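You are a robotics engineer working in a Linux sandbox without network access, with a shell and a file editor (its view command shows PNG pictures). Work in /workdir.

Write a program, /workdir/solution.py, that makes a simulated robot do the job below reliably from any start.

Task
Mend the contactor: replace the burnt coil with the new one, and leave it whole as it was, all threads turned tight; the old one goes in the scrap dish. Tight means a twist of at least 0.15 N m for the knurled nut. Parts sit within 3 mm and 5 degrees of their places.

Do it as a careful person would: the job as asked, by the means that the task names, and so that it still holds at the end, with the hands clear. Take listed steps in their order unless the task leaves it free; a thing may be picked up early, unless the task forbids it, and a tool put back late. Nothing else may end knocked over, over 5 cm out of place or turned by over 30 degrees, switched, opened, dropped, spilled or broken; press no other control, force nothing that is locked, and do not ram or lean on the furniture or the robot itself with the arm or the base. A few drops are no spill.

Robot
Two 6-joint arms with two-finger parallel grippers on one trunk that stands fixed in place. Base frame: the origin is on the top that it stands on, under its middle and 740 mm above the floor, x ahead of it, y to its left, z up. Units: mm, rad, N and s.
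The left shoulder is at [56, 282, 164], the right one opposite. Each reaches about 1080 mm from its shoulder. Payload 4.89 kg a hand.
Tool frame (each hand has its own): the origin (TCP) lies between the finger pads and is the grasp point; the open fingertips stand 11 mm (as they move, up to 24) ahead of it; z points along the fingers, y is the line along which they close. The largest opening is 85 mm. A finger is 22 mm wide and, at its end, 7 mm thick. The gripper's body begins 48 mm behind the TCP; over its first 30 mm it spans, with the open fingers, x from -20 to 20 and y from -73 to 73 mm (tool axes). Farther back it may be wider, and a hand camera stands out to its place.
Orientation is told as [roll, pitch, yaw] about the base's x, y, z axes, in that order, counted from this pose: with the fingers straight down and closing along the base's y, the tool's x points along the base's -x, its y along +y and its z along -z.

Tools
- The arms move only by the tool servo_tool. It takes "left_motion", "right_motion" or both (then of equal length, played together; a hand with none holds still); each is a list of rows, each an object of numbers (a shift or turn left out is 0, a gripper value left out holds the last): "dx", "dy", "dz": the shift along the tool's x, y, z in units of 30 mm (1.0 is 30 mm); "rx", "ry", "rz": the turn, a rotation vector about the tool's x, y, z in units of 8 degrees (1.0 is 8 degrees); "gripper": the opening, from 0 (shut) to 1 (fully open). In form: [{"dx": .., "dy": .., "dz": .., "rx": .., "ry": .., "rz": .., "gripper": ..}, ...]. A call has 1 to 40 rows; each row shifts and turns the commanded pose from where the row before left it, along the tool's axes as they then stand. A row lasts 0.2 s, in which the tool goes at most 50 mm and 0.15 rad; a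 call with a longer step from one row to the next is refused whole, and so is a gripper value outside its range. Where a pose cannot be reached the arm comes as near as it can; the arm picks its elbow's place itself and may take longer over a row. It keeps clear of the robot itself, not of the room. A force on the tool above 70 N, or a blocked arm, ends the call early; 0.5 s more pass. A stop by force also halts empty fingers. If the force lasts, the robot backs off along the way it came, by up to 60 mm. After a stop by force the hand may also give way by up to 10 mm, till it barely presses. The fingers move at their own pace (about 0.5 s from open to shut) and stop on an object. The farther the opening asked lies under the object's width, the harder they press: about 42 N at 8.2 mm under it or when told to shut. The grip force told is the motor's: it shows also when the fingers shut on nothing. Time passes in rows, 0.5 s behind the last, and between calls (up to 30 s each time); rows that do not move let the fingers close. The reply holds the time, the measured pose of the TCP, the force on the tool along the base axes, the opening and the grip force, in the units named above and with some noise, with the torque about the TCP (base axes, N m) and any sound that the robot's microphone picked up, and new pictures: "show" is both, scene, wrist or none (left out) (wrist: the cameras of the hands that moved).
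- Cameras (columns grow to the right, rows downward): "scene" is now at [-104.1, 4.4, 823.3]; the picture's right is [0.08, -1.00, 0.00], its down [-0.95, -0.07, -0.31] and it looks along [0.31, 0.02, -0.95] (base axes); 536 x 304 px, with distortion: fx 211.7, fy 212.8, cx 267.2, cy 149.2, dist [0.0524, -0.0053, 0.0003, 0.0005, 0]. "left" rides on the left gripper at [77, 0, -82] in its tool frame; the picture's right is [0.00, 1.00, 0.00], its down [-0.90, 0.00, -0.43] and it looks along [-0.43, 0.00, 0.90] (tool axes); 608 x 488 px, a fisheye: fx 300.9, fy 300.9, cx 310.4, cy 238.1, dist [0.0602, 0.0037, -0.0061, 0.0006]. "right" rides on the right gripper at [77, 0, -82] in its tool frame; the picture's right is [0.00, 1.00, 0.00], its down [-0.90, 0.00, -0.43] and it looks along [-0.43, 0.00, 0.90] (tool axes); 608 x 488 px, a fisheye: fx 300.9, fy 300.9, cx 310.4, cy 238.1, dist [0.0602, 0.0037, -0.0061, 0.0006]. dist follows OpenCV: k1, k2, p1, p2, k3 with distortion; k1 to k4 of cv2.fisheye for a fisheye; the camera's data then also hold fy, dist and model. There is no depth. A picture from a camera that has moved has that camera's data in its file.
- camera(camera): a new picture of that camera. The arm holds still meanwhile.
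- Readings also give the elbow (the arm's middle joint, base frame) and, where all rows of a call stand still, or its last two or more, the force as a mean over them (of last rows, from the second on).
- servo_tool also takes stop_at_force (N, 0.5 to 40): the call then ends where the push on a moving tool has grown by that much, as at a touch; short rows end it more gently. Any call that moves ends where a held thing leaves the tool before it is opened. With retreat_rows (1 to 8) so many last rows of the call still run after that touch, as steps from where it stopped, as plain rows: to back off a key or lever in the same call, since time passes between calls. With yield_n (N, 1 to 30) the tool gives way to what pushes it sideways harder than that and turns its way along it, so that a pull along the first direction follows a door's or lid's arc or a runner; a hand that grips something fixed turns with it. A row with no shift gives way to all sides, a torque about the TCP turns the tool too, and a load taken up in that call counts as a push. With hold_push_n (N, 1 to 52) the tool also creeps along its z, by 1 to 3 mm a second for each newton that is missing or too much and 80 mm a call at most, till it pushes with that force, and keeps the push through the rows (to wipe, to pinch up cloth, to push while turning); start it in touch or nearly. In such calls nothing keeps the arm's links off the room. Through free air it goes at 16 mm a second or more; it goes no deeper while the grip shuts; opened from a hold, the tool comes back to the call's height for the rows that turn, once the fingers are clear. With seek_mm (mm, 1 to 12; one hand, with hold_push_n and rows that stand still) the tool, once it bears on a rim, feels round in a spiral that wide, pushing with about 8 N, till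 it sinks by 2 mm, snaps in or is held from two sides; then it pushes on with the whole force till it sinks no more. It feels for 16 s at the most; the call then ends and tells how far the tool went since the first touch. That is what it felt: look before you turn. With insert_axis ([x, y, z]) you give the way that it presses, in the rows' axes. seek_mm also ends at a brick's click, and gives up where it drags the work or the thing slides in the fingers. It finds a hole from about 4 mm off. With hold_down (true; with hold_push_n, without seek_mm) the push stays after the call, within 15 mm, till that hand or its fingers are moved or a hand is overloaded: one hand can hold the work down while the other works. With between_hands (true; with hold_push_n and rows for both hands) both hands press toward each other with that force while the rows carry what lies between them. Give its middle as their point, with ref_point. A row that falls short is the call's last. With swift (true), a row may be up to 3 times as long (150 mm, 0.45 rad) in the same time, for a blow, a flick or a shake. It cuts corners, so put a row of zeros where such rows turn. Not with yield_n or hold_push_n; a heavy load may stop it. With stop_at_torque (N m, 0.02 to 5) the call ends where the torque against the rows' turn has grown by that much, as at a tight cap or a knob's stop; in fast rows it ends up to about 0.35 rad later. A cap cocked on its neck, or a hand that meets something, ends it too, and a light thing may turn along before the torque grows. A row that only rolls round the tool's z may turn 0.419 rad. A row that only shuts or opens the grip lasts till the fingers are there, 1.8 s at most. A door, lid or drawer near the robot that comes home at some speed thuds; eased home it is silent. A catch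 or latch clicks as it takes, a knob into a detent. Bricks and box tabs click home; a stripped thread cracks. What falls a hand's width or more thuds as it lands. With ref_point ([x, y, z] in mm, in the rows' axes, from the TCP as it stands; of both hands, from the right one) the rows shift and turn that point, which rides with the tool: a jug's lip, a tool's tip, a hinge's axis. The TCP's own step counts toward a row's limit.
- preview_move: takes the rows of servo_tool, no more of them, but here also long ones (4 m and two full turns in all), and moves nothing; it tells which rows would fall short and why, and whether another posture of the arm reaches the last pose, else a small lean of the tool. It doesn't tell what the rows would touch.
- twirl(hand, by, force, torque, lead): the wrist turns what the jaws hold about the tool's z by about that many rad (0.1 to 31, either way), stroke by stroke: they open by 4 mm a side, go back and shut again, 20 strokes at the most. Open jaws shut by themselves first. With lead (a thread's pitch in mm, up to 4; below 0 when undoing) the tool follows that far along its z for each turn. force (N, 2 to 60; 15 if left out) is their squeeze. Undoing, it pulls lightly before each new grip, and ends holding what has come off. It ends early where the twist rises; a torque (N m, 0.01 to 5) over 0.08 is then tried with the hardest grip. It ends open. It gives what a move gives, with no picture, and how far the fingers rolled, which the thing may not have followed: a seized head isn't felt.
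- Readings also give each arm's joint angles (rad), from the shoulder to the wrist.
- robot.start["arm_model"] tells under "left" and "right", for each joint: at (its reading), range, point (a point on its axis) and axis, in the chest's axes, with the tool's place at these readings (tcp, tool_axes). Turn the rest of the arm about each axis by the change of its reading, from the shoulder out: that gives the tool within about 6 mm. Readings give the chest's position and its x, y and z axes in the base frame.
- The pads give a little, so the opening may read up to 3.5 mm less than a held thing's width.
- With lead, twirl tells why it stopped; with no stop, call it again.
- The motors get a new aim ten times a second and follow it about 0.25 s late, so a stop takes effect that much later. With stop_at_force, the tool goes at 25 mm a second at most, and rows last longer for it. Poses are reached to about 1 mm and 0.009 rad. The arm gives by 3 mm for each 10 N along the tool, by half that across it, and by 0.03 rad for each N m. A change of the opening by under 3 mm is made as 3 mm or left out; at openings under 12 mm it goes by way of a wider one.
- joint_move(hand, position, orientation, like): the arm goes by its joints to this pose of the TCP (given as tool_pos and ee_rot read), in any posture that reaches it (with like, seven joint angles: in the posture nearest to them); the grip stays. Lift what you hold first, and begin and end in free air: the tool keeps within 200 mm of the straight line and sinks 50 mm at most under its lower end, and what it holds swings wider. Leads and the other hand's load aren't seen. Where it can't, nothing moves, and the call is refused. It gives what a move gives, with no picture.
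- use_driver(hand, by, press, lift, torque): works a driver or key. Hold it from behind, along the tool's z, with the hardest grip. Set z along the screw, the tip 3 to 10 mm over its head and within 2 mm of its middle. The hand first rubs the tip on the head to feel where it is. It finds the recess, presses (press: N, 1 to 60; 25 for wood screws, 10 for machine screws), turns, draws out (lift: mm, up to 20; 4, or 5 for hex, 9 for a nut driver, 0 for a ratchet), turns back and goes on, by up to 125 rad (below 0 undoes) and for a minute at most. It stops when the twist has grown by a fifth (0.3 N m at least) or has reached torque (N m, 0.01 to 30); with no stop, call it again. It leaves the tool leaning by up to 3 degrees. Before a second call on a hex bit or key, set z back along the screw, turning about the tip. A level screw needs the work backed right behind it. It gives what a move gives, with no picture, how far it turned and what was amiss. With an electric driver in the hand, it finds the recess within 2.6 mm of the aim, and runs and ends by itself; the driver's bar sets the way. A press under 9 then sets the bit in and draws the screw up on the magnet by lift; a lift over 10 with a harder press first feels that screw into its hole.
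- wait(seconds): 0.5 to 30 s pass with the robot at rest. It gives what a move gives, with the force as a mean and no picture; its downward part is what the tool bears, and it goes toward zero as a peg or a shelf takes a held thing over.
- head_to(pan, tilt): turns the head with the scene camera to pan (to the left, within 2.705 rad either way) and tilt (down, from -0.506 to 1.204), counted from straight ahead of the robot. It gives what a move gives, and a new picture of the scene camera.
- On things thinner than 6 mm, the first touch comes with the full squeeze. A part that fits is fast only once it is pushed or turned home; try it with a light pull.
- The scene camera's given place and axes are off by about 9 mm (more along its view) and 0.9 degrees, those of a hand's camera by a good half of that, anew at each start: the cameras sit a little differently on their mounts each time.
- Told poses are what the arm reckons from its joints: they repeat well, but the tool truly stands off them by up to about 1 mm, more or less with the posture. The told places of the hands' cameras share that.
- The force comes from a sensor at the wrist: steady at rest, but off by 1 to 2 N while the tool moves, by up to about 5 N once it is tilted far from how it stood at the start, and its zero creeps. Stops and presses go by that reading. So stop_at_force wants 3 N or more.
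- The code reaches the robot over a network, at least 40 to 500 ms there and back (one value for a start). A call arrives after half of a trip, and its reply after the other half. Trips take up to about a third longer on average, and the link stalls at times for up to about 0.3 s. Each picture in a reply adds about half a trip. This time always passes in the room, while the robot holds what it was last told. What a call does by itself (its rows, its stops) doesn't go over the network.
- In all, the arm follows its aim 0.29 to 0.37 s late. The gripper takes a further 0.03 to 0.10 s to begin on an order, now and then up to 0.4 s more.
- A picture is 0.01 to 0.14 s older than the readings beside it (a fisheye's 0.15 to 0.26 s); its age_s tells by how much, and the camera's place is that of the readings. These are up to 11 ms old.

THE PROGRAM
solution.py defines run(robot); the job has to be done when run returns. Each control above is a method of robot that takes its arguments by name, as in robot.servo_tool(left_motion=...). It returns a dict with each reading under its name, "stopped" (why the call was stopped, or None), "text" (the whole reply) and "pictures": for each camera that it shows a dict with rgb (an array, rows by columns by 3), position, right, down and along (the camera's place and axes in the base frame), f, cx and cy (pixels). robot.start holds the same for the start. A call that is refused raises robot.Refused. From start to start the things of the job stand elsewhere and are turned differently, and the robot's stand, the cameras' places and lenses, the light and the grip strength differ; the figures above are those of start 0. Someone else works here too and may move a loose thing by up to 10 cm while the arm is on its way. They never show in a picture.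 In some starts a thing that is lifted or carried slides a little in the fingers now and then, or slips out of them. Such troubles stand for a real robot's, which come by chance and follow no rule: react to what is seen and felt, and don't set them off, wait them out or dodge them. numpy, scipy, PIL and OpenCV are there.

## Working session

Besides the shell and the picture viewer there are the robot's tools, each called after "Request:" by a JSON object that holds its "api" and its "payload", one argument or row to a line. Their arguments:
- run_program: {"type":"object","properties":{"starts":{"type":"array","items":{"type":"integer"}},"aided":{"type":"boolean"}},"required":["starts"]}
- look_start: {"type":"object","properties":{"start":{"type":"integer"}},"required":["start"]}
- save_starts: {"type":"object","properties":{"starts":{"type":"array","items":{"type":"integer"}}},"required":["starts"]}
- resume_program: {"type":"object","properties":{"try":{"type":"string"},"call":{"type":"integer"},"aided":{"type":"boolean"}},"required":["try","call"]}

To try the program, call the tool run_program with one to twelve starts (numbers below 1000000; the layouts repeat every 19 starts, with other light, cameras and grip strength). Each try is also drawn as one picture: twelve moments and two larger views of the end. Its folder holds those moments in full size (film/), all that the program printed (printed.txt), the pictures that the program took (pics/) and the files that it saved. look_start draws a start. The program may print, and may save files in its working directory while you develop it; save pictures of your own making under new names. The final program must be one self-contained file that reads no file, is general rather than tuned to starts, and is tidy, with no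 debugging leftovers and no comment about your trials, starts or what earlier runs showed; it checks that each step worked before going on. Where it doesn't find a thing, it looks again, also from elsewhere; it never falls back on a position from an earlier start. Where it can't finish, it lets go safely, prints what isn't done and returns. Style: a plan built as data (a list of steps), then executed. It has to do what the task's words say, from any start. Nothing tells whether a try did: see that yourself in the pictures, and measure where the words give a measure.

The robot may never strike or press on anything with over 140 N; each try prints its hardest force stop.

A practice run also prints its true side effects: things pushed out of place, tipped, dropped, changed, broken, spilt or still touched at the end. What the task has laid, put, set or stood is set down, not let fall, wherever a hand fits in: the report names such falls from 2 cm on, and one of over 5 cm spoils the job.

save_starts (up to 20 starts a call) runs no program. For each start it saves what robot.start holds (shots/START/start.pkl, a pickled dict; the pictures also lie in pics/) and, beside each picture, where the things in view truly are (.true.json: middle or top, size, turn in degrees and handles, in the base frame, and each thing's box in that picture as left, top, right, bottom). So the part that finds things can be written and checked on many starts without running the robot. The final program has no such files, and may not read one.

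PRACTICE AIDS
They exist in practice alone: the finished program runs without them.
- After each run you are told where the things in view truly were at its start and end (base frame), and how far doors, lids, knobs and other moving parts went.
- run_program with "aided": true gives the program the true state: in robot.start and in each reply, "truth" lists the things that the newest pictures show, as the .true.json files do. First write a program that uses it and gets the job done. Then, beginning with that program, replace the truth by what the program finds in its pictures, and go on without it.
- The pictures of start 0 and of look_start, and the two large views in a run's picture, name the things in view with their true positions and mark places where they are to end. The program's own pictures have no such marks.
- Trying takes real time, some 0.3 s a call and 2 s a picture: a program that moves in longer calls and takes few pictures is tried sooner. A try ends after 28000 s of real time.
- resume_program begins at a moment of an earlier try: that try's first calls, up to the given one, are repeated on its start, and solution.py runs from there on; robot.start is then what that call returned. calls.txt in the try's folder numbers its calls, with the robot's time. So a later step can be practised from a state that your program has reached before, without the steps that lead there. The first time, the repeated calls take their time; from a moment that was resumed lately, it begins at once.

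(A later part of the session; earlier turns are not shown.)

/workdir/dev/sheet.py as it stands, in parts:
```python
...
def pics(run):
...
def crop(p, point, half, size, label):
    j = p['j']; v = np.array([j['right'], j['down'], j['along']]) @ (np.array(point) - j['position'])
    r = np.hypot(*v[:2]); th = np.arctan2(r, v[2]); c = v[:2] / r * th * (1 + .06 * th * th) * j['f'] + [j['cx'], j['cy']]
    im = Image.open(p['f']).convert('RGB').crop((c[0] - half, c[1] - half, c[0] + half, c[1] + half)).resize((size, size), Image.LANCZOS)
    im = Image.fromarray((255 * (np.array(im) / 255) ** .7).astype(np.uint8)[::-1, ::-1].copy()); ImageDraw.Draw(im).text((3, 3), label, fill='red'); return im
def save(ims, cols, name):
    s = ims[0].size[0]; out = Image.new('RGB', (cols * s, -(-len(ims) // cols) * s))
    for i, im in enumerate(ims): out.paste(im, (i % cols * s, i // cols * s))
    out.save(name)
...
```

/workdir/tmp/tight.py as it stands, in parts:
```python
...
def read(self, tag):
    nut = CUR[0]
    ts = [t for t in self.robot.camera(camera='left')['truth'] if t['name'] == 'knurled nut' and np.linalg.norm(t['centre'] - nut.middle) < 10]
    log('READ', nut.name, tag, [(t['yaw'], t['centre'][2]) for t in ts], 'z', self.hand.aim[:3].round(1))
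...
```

View /workdir/tmp/inner.png

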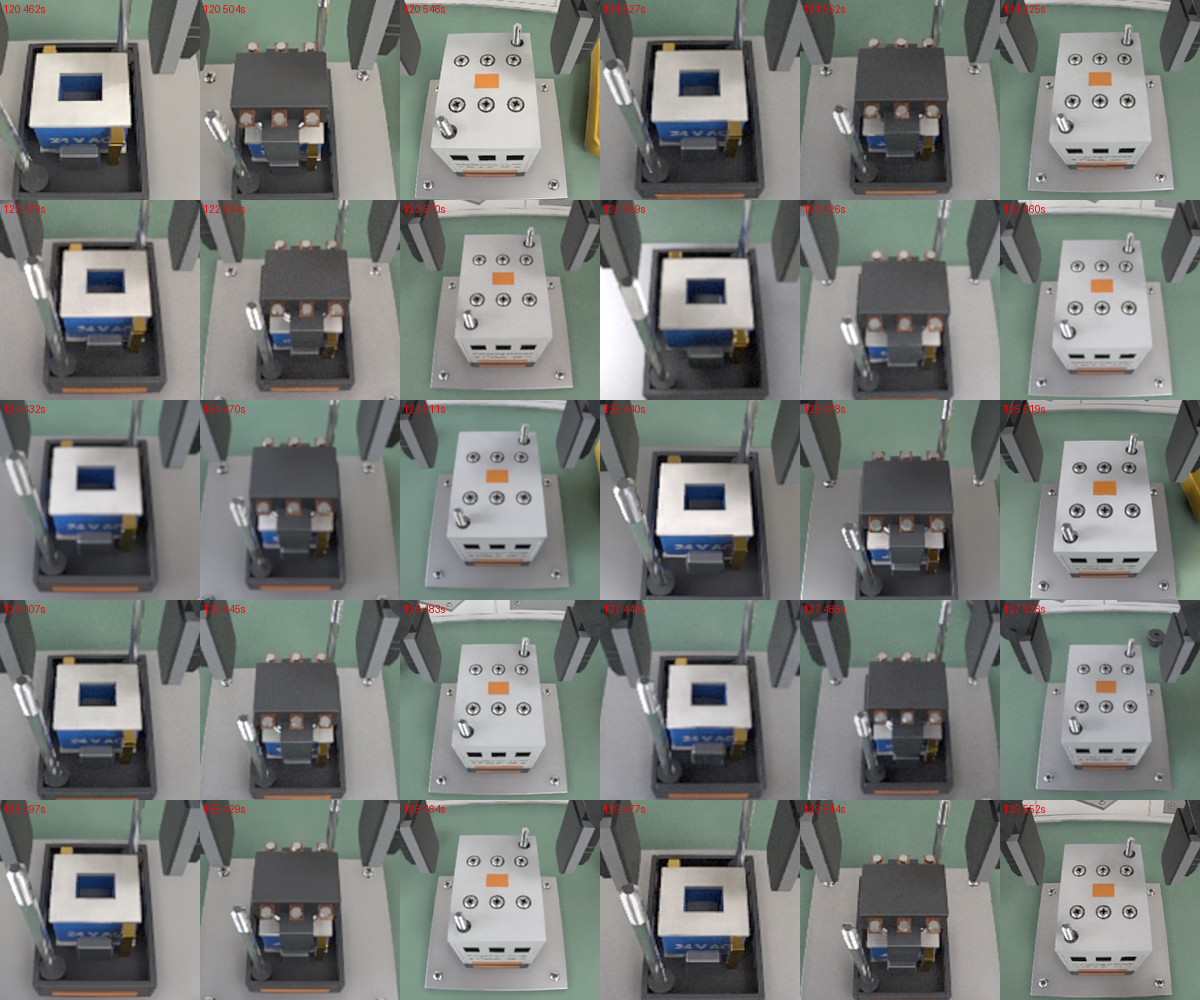

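Request:
{"api": "run_program", "payload": {
  "starts": [130,131,132,133,134,135,136,137,138,139,140,141]
}}

```text
start 130: the program ran to its end; ended at 1083 s after 441 calls; force stops 0; side effects: none; picture: runs/049_start130/film.png
truly, at the start (base frame, mm): new coil middle [197.0, 1.0, 14.0], turned 24.0 degrees; contactor cover middle [310.0, 140.0, 55.0], turned -90.0 degrees; knurled nut middle [279.0, 159.0, 95.0], turned -90.0 degrees; knurled nut middle [341.0, 121.0, 95.0], turned -90.0 degrees; con scrap top [326.0, -127.0, 4.0], turned 111.0 degrees; scrap dish middle [326.0, -127.0, 14.0], turned 111.0 degrees; contactor leaflet middle [547.0, 208.0, 133.0], turned -93.0 degrees
truly, at the end (base frame, mm): contactor cover middle [310.0, 140.0, 55.0], turned -90.0 degrees; knurled nut middle [279.0, 159.0, 95.0], turned -55.0 degrees; knurled nut middle [341.0, 121.0, 95.0], turned -23.0 degrees; burnt coil middle [325.0, -127.0, 18.0], turned -90.0 degrees; con scrap top [326.0, -127.0, 4.0], turned 111.0 degrees; scrap dish middle [326.0, -127.0, 14.0], turned 111.0 degrees; contactor leaflet middle [547.0, 208.0, 133.0], turned -93.0 degrees
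The contactor is mended.

start 131: the program ran to its end; ended at 1225 s after 449 calls; force stops 0; side effects: none; picture: runs/049_start131/film.png
truly, at the start (base frame, mm): new coil middle [165.0, 180.0, 14.0], turned 38.0 degrees; contactor cover middle [260.0, 90.0, 55.0], turned -90.0 degrees; knurled nut middle [229.0, 109.0, 95.0], turned -90.0 degrees; knurled nut middle [291.0, 71.0, 95.0], turned -90.0 degrees; con scrap top [176.0, -125.0, 4.0], turned 176.0 degrees; contactor leaflet middle [490.0, 1.0, 133.0], turned -95.0 degrees
truly, at the end (base frame, mm): contactor cover middle [260.0, 90.0, 55.0], turned -90.0 degrees; knurled nut middle [229.0, 109.0, 95.0], turned 108.0 degrees; knurled nut middle [291.0, 71.0, 95.0], turned 160.0 degrees; burnt coil middle [176.0, -126.0, 18.0], turned -30.0 degrees; con scrap top [176.0, -125.0, 4.0], turned 176.0 degrees; scrap dish middle [176.0, -125.0, 14.0], turned 176.0 degrees; contactor leaflet middle [490.0, 1.0, 133.0], turned -95.0 degrees
The contactor is mended.

start 132: the program ran to its end; ended at 1079 s after 466 calls; force stops 0; side effects: none; picture: runs/049_start132/film.png
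truly, at the start (base frame, mm): new coil middle [66.0, 158.0, 14.0], turned -40.0 degrees; contactor cover middle [210.0, 140.0, 55.0], turned -90.0 degrees; knurled nut middle [179.0, 159.0, 95.0], turned -90.0 degrees; knurled nut middle [241.0, 121.0, 95.0], turned -90.0 degrees; con scrap top [184.0, -65.0, 4.0], turned -64.0 degrees; contactor leaflet middle [497.0, 101.0, 133.0], turned -87.0 degrees; scrap dish middle [184.0, -65.0, 14.0], turned -64.0 degrees
truly, at the end (base frame, mm): contactor cover middle [210.0, 140.0, 55.0], turned -90.0 degrees; knurled nut middle [179.0, 159.0, 95.0], turned 128.0 degrees; knurled nut middle [241.0, 121.0, 95.0], turned -24.0 degrees; burnt coil middle [183.0, -65.0, 18.0], turned -90.0 degrees; con scrap top [184.0, -65.0, 4.0], turned -64.0 degrees; scrap dish middle [184.0, -65.0, 14.0], turned -64.0 degrees; contactor leaflet middle [497.0, 101.0, 133.0], turned -87.0 degrees
The contactor is mended.

start 133: the program ran to its end; ended at 1076 s after 463 calls; force stops 0; side effects: none; picture: runs/049_start133/film.png
truly, at the start (base frame, mm): new coil middle [278.0, -17.0, 14.0], turned 99.0 degrees; contactor cover middle [160.0, 40.0, 55.0], turned -90.0 degrees; knurled nut middle [129.0, 59.0, 95.0], turned -90.0 degrees; knurled nut middle [191.0, 21.0, 95.0], turned -90.0 degrees; con scrap top [130.0, -149.0, 4.0], turned 156.0 degrees; contactor leaflet middle [434.0, 31.0, 133.0], turned -85.0 degrees
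truly, at the end (base frame, mm): contactor cover middle [160.0, 40.0, 55.0], turned -90.0 degrees; knurled nut middle [129.0, 59.0, 95.0], turned 57.0 degrees; knurled nut middle [191.0, 21.0, 95.0], turned 13.0 degrees; burnt coil middle [130.0, -150.0, 18.0], turned -60.0 degrees; con scrap top [130.0, -149.0, 4.0], turned 156.0 degrees; scrap dish middle [130.0, -149.0, 14.0], turned 156.0 degrees; contactor leaflet middle [434.0, 31.0, 133.0], turned -85.0 degrees
The contactor is mended.

start 134: the program ran to its end; ended at 1030 s after 440 calls; force stops 0; side effects: none; picture: runs/049_start134/film.png
truly, at the start (base frame, mm): new coil middle [104.0, 15.0, 14.0], turned 96.0 degrees; contactor cover middle [260.0, -10.0, 55.0], turned -90.0 degrees; knurled nut middle [229.0, 9.0, 95.0], turned -90.0 degrees; knurled nut middle [291.0, -29.0, 95.0], turned -90.0 degrees; con scrap top [265.0, -249.0, 4.0], turned 116.0 degrees; contactor leaflet middle [498.0, -3.0, 133.0], turned -81.0 degrees
truly, at the end (base frame, mm): contactor cover middle [260.0, -10.0, 55.0], turned -90.0 degrees; knurled nut middle [229.0, 9.0, 95.0], turned 23.0 degrees; knurled nut middle [291.0, -29.0, 95.0], turned -69.0 degrees; burnt coil middle [265.0, -249.0, 18.0], turned 120.0 degrees; con scrap top [265.0, -249.0, 4.0], turned 116.0 degrees; scrap dish middle [265.0, -249.0, 14.0], turned 116.0 degrees; contactor leaflet middle [498.0, -3.0, 133.0], turned -81.0 degrees
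The contactor is mended.

start 135: the program ran to its end; ended at 1074 s after 483 calls; force stops 0; side effects: none; picture: runs/049_start135/film.png
truly, at the start (base frame, mm): new coil middle [66.0, 117.0, 14.0], turned -18.0 degrees; contactor cover middle [160.0, 40.0, 55.0], turned -90.0 degrees; knurled nut middle [129.0, 59.0, 95.0], turned -90.0 degrees; knurled nut middle [191.0, 21.0, 95.0], turned -90.0 degrees; con scrap top [105.0, -154.0, 4.0], turned -46.0 degrees; contactor leaflet middle [373.0, 161.0, 133.0], turned -99.0 degrees
truly, at the end (base frame, mm): contactor cover middle [160.0, 40.0, 55.0], turned -90.0 degrees; knurled nut middle [129.0, 59.0, 95.0], turned -25.0 degrees; knurled nut middle [191.0, 21.0, 95.0], turned 5.0 degrees; burnt coil middle [104.0, -155.0, 18.0], turned -90.0 degrees; con scrap top [105.0, -154.0, 4.0], turned -46.0 degrees; scrap dish middle [105.0, -154.0, 14.0], turned -46.0 degrees; contactor leaflet middle [373.0, 161.0, 133.0], turned -99.0 degrees
The contactor is mended.

start 136: the program ran to its end; ended at 1103 s after 455 calls; force stops 0; side effects: none; picture: runs/049_start136/film.png
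truly, at the start (base frame, mm): new coil middle [156.0, -18.0, 14.0], turned -32.0 degrees; contactor cover middle [260.0, 90.0, 55.0], turned -90.0 degrees; knurled nut middle [229.0, 109.0, 95.0], turned -90.0 degrees; knurled nut middle [291.0, 71.0, 95.0], turned -90.0 degrees; con scrap top [290.0, -67.0, 4.0], turned -119.0 degrees; contactor leaflet middle [533.0, 115.0, 133.0], turned -92.0 degrees; scrap dish middle [290.0, -67.0, 14.0], turned -119.0 degrees
truly, at the end (base frame, mm): contactor cover middle [260.0, 89.0, 55.0], turned -90.0 degrees; knurled nut middle [229.0, 109.0, 95.0], turned 175.0 degrees; knurled nut middle [291.0, 71.0, 95.0], turned -150.0 degrees; burnt coil middle [289.0, -69.0, 18.0], turned -90.0 degrees; con scrap top [290.0, -67.0, 4.0], turned -119.0 degrees; scrap dish middle [290.0, -67.0, 14.0], turned -119.0 degrees; contactor leaflet middle [533.0, 115.0, 133.0], turned -92.0 degrees
The contactor is mended.

start 137: the program ran to its end; ended at 1052 s after 446 calls; force stops 0; side effects: none; picture: runs/049_start137/film.png
truly, at the start (base frame, mm): new coil middle [178.0, -120.0, 14.0], turned -160.0 degrees; contactor cover middle [260.0, -10.0, 55.0], turned -90.0 degrees; knurled nut middle [229.0, 9.0, 95.0], turned -90.0 degrees; knurled nut middle [291.0, -29.0, 95.0], turned -90.0 degrees; con scrap top [340.0, -178.0, 4.0], turned -106.0 degrees; contactor leaflet middle [554.0, -112.0, 133.0], turned -91.0 degrees; scrap dish middle [340.0, -178.0, 14.0], turned -106.0 degrees
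truly, at the end (base frame, mm): contactor cover middle [260.0, -10.0, 55.0], turned -90.0 degrees; knurled nut middle [229.0, 9.0, 95.0], turned 96.0 degrees; knurled nut middle [291.0, -29.0, 95.0], turned 132.0 degrees; burnt coil middle [339.0, -179.0, 18.0], turned -90.0 degrees; con scrap top [340.0, -178.0, 4.0], turned -106.0 degrees; scrap dish middle [340.0, -178.0, 14.0], turned -106.0 degrees; contactor leaflet middle [554.0, -112.0, 133.0], turned -91.0 degrees
The contactor is mended.

start 138: the program ran to its end; ended at 1173 s after 447 calls; force stops 0; side effects: none; picture: runs/049_start138/film.png
truly, at the start (base frame, mm): new coil middle [173.0, -32.0, 14.0], turned 43.0 degrees; contactor cover middle [310.0, 40.0, 55.0], turned -90.0 degrees; knurled nut middle [279.0, 59.0, 95.0], turned -90.0 degrees; knurled nut middle [341.0, 21.0, 95.0], turned -90.0 degrees; con scrap top [341.0, -227.0, 4.0], turned -101.0 degrees; contactor leaflet middle [595.0, 18.0, 133.0], turned -93.0 degrees; scrap dish middle [341.0, -227.0, 14.0], turned -101.0 degrees
truly, at the end (base frame, mm): contactor cover middle [310.0, 40.0, 55.0], turned -90.0 degrees; knurled nut middle [279.0, 59.0, 95.0], turned -73.0 degrees; knurled nut middle [341.0, 21.0, 95.0], turned 174.0 degrees; burnt coil middle [341.0, -227.0, 18.0], turned -90.0 degrees; con scrap top [341.0, -227.0, 4.0], turned -101.0 degrees; scrap dish middle [341.0, -227.0, 14.0], turned -101.0 degrees; contactor leaflet middle [595.0, 18.0, 133.0], turned -93.0 degrees
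The contactor is mended.

start 139: the program ran to its end; ended at 1397 s after 565 calls; force stops 0; side effects: none; picture: runs/049_start139/film.png
truly, at the start (base frame, mm): new coil middle [132.0, 45.0, 14.0], turned -22.0 degrees; contactor cover middle [260.0, 90.0, 55.0], turned -90.0 degrees; knurled nut middle [229.0, 109.0, 95.0], turned -90.0 degrees; knurled nut middle [291.0, 71.0, 95.0], turned -90.0 degrees; con scrap top [287.0, -64.0, 4.0], turned -15.0 degrees; contactor leaflet middle [532.0, 45.0, 133.0], turned -98.0 degrees; scrap dish middle [287.0, -64.0, 14.0], turned -15.0 degrees
truly, at the end (base frame, mm): contactor cover middle [261.0, 90.0, 55.0], turned -90.0 degrees; knurled nut middle [229.0, 109.0, 95.0], turned -122.0 degrees; knurled nut middle [291.0, 71.0, 95.0], turned 55.0 degrees; burnt coil middle [287.0, -64.0, 18.0], turned -60.0 degrees; con scrap top [291.0, -64.0, 4.0], turned -16.0 degrees; scrap dish middle [291.0, -64.0, 14.0], turned -16.0 degrees; contactor leaflet middle [532.0, 45.0, 133.0], turned -98.0 degrees
The contactor is mended.

start 140: the program ran to its end; ended at 1185 s after 485 calls; force stops 0; side effects: none; picture: runs/049_start140/film.png
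truly, at the start (base frame, mm): new coil middle [87.0, -13.0, 14.0], turned 83.0 degrees; contactor cover middle [210.0, 40.0, 55.0], turned -90.0 degrees; knurled nut middle [179.0, 59.0, 95.0], turned -90.0 degrees; knurled nut middle [241.0, 21.0, 95.0], turned -90.0 degrees; con scrap top [257.0, -219.0, 4.0], turned -99.0 degrees; contactor leaflet middle [489.0, 83.0, 133.0], turned -96.0 degrees; scrap dish middle [257.0, -219.0, 14.0], turned -99.0 degrees
truly, at the end (base frame, mm): contactor cover middle [211.0, 40.0, 55.0], turned -90.0 degrees; knurled nut middle [179.0, 59.0, 95.0], turned 70.0 degrees; knurled nut middle [241.0, 21.0, 95.0], turned -81.0 degrees; burnt coil middle [259.0, -218.0, 18.0], turned 120.0 degrees; con scrap top [258.0, -219.0, 4.0], turned -99.0 degrees; scrap dish middle [258.0, -219.0, 14.0], turned -99.0 degrees; contactor leaflet middle [489.0, 83.0, 133.0], turned -96.0 degrees
The contactor is mended.

start 141: the program ran to its end; ended at 1247 s after 530 calls; force stops 0; side effects: none; picture: runs/049_start141/film.png
truly, at the start (base frame, mm): new coil middle [150.0, -71.0, 14.0], turned -57.0 degrees; contactor cover middle [310.0, 90.0, 55.0], turned -90.0 degrees; knurled nut middle [279.0, 109.0, 95.0], turned -90.0 degrees; knurled nut middle [341.0, 71.0, 95.0], turned -90.0 degrees; con scrap top [338.0, -129.0, 4.0], turned -152.0 degrees; contactor leaflet middle [569.0, 111.0, 133.0], turned -88.0 degrees; scrap dish middle [338.0, -129.0, 14.0], turned -152.0 degrees
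truly, at the end (base frame, mm): contactor cover middle [310.0, 90.0, 55.0], turned -90.0 degrees; knurled nut middle [279.0, 109.0, 95.0], turned -22.0 degrees; knurled nut middle [341.0, 71.0, 95.0], turned 111.0 degrees; burnt coil middle [335.0, -131.0, 18.0], turned -120.0 degrees; con scrap top [338.0, -129.0, 4.0], turned -152.0 degrees; scrap dish middle [338.0, -129.0, 14.0], turned -152.0 degrees; contactor leaflet middle [569.0, 111.0, 133.0], turned -88.0 degrees
The contactor is mended.
```

```bash
cd /workdir && cmp solution.py runs/049_start141/solution.py && cmp solution.py old/solution_048.py && echo same && python3 dev/sheet.py inner 049 130:310:140 131:260:90 132:210:140 133:160:40 134:260:-10 135:160:40 136:260:90 137:260:-10 138:310:40 139:260:90 140:210:40 141:310:90
```

```text
same
130 [(31, 134), (46, 129), (279, 157), (309, 88), (344, 99), (409, 84), (442, 114), (481, 123)]
131 [(36, 133), (54, 128), (318, 156), (353, 88), (392, 84), (469, 84), (512, 113), (557, 122)]
132 [(42, 134), (274, 157), (306, 103), (337, 85), (403, 84), (438, 115), (475, 122)]
133 [(37, 134), (281, 156), (312, 103), (343, 84), (412, 84), (449, 113), (485, 122)]
134 [(27, 134), (40, 129), (264, 156), (295, 102), (324, 85), (385, 84), (416, 114), (453, 122)]
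135 [(28, 133), (42, 128), (274, 157), (301, 103), (333, 84), (392, 84), (431, 113), (464, 122)]
136 [(29, 134), (43, 129), (286, 156), (316, 102), (344, 84), (409, 83), (443, 114), (479, 122)]
137 [(36, 133), (41, 129), (275, 156), (304, 102), (339, 99), (390, 84), (428, 113), (464, 121)]
138 [(33, 133), (50, 129), (297, 156), (333, 102), (369, 84), (450, 84), (492, 114), (534, 123)]
139 [(34, 134), (51, 129), (312, 156), (349, 103), (390, 99), (623, 85), (666, 113), (708, 123)]
140 [(30, 134), (46, 129), (284, 156), (314, 88), (351, 85), (522, 84), (557, 114), (596, 122)]
141 [(28, 134), (41, 129), (273, 157), (300, 89), (401, 84), (454, 84), (553, 113), (589, 122)]
```

View /workdir/tmp/inner.png

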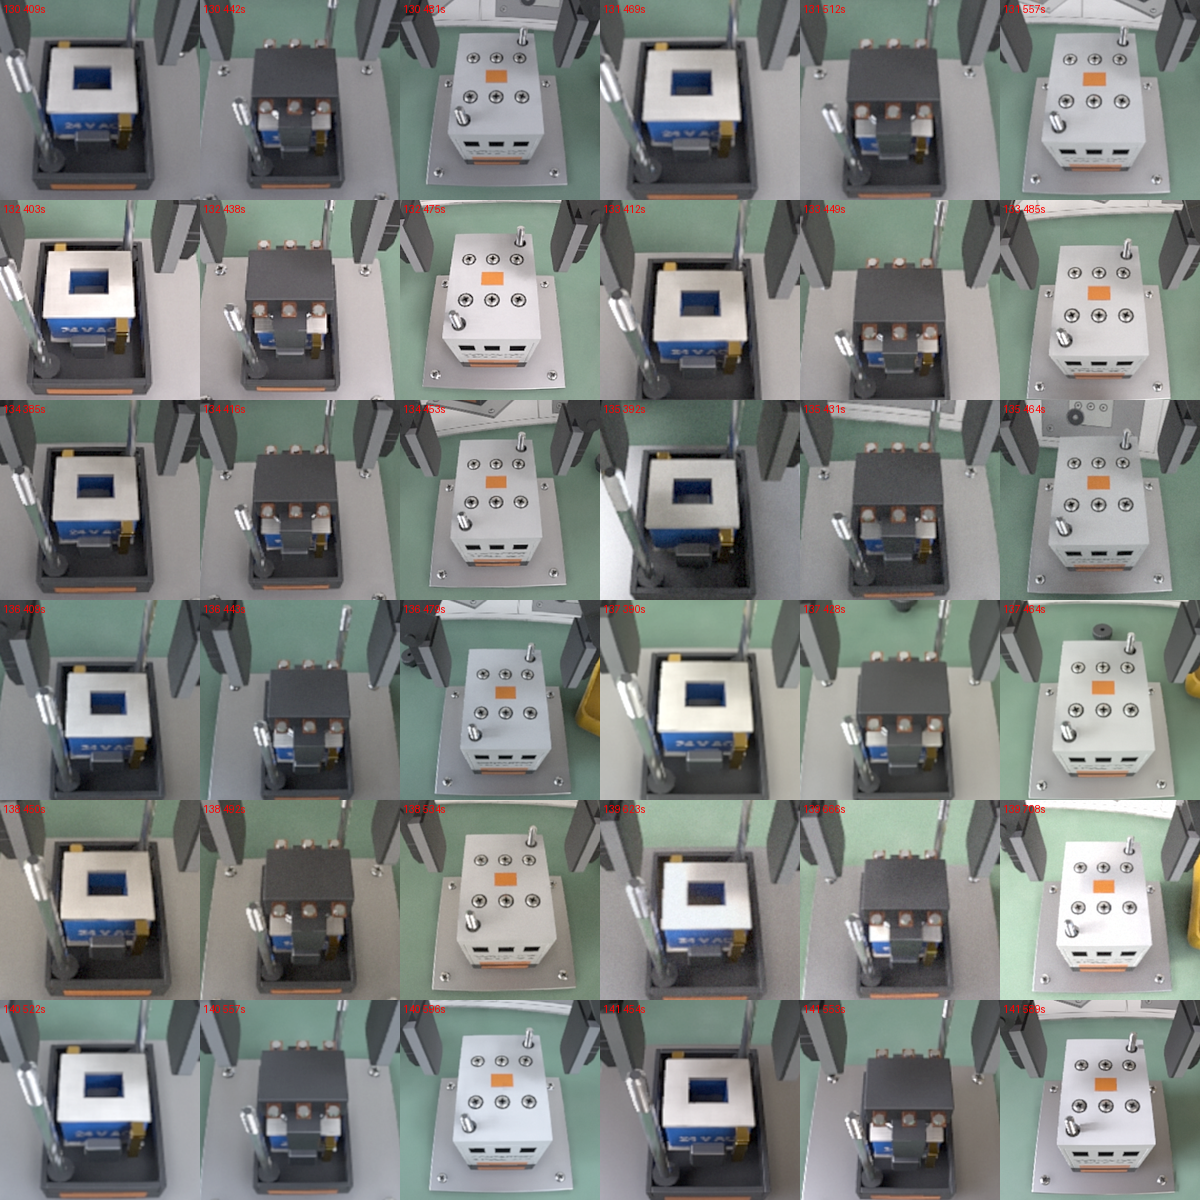

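```bash
cd /workdir && cat > tmp/multi.py <<'E'
exec(open('dev/sheet.py').read().split("if sys.argv[1] == 'inner'")[0])
ims=[]
for a in sys.argv[1:]:
    run,t0,t1=a.split(':'); ps=[p for p in pics(run) if float(t0)<=p['t']<=float(t1)]
    ims+=[crop(p,p['tcp']-[0,0,25],150,160,f"{run[-3:]} {p['t']:.0f}s {p['tcp'].round().astype(int)}") for p in ps]
    ims+=[Image.new('RGB',(160,160))]*(-len(ims)%12)
save(ims,12,'tmp/span.png')
E
python3 tmp/multi.py 049_start139:388:600 049_start140:349:505
```

```text
(no output)
```

View /workdir/tmp/span.png

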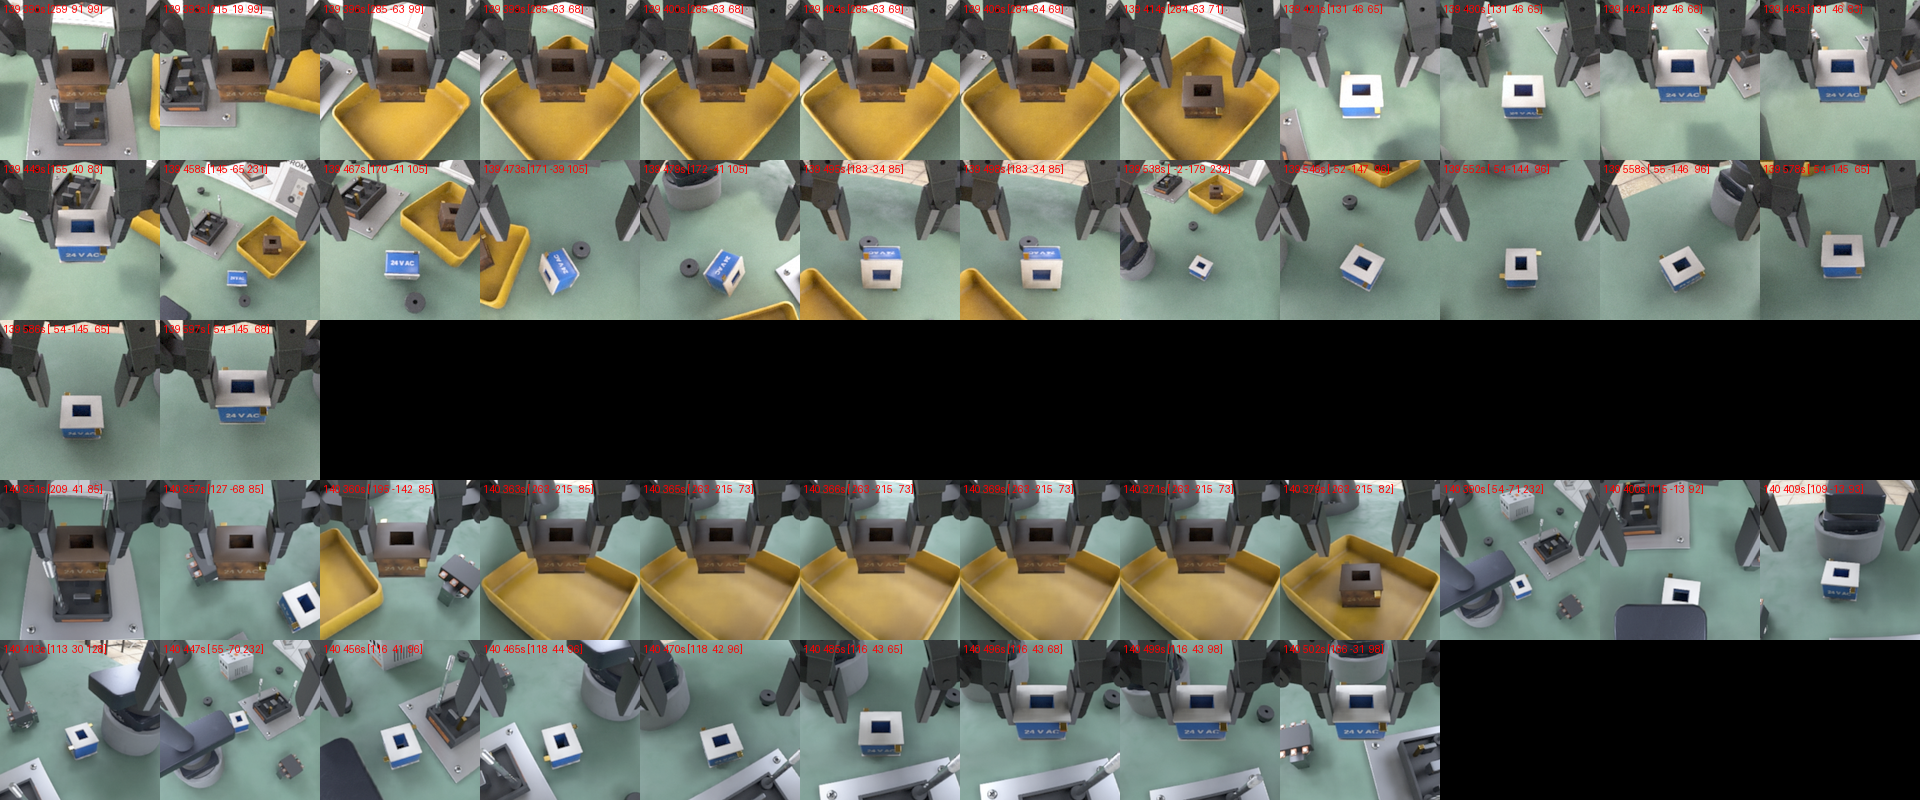

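```bash
cd /workdir && python3 tmp/multi.py 049_start141:298:385 049_start141:452:535 048_start122:324:400 048_start122:472:520 048_start129:342:465 048_start121:367:510 048_start121:562:612
```

```text
(no output)
```

View /workdir/tmp/span.png

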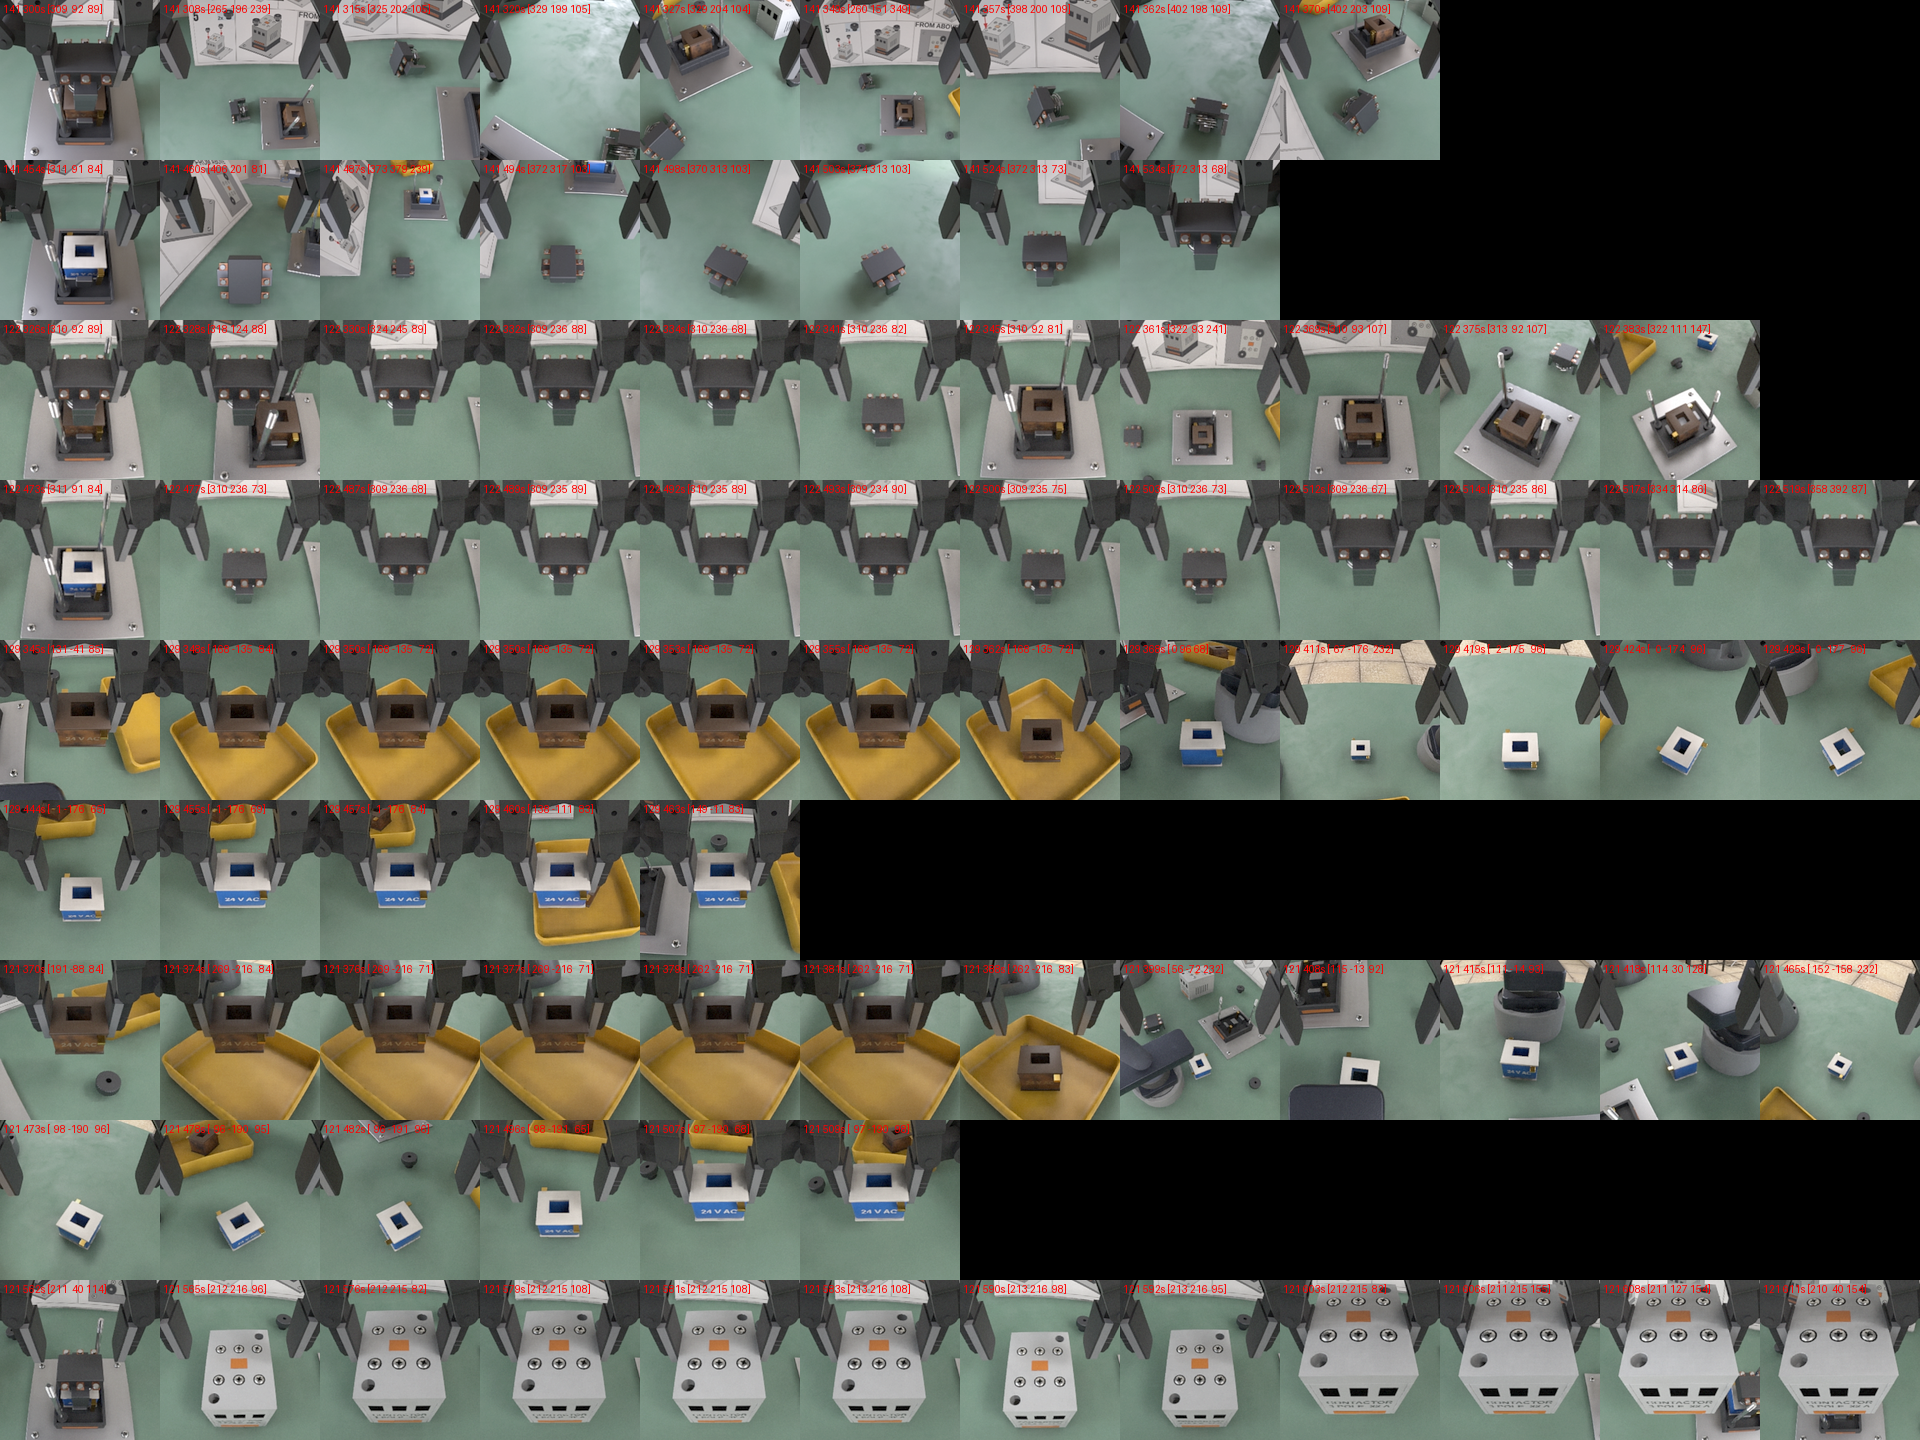

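```bash
cd /workdir && cat > tmp/mish.py <<'E'
exec(open('dev/sheet.py').read().split("if sys.argv[1] == 'inner'")[0])
for d in sorted(glob.glob('runs/04[89]_start*')):
    run=d[5:]; ps=pics(run); end=ps[-1]['t']
    print(run, len(ps), 'pics; searches at', [round(p['t']) for p in ps if p['t']>70 and p['tcp'][2]>205 and p['t']<end-1], 'end', round(end), 'twirls', sum('twirl' in l for l in open(f'{d}/calls.txt')))
E
python3 tmp/mish.py x
```

```text
048_start120 114 pics; searches at [180, 579, 639, 720, 773, 836] end 1484 twirls 20
048_start121 105 pics; searches at [317, 399, 465, 824] end 1252 twirls 20
048_start122 102 pics; searches at [257, 361, 800] end 1206 twirls 20
048_start123 82 pics; searches at [] end 1020 twirls 20
048_start124 82 pics; searches at [] end 1118 twirls 20
048_start125 83 pics; searches at [] end 1141 twirls 20
048_start126 82 pics; searches at [] end 1068 twirls 20
048_start127 85 pics; searches at [] end 1165 twirls 22
048_start128 85 pics; searches at [] end 1044 twirls 20
048_start129 85 pics; searches at [411] end 1115 twirls 20
049_start130 81 pics; searches at [] end 1079 twirls 20
049_start131 84 pics; searches at [] end 1220 twirls 21
049_start132 90 pics; searches at [] end 1076 twirls 20
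049_start133 90 pics; searches at [] end 1072 twirls 21
049_start134 80 pics; searches at [] end 1027 twirls 20
049_start135 92 pics; searches at [472] end 1071 twirls 20
049_start136 86 pics; searches at [] end 1100 twirls 21
049_start137 84 pics; searches at [] end 1049 twirls 20
049_start138 82 pics; searches at [] end 1169 twirls 21
049_start139 109 pics; searches at [458, 538, 733] end 1393 twirls 20
049_start140 89 pics; searches at [390, 447] end 1182 twirls 20
049_start141 94 pics; searches at [308, 349, 487, 921] end 1244 twirls 21
```

```bash
cd /workdir && python3 tmp/multi.py 048_start120:150:215 048_start120:546:900 048_start121:290:345 048_start121:790:860 048_start122:235:285 048_start122:770:840 049_start135:462:530 049_start139:706:780 049_start141:895:960 && python3 -c "
from PIL import Image; print(Image.open('/workdir/tmp/span.png').size)"
```

```text
(1920, 1920)
```

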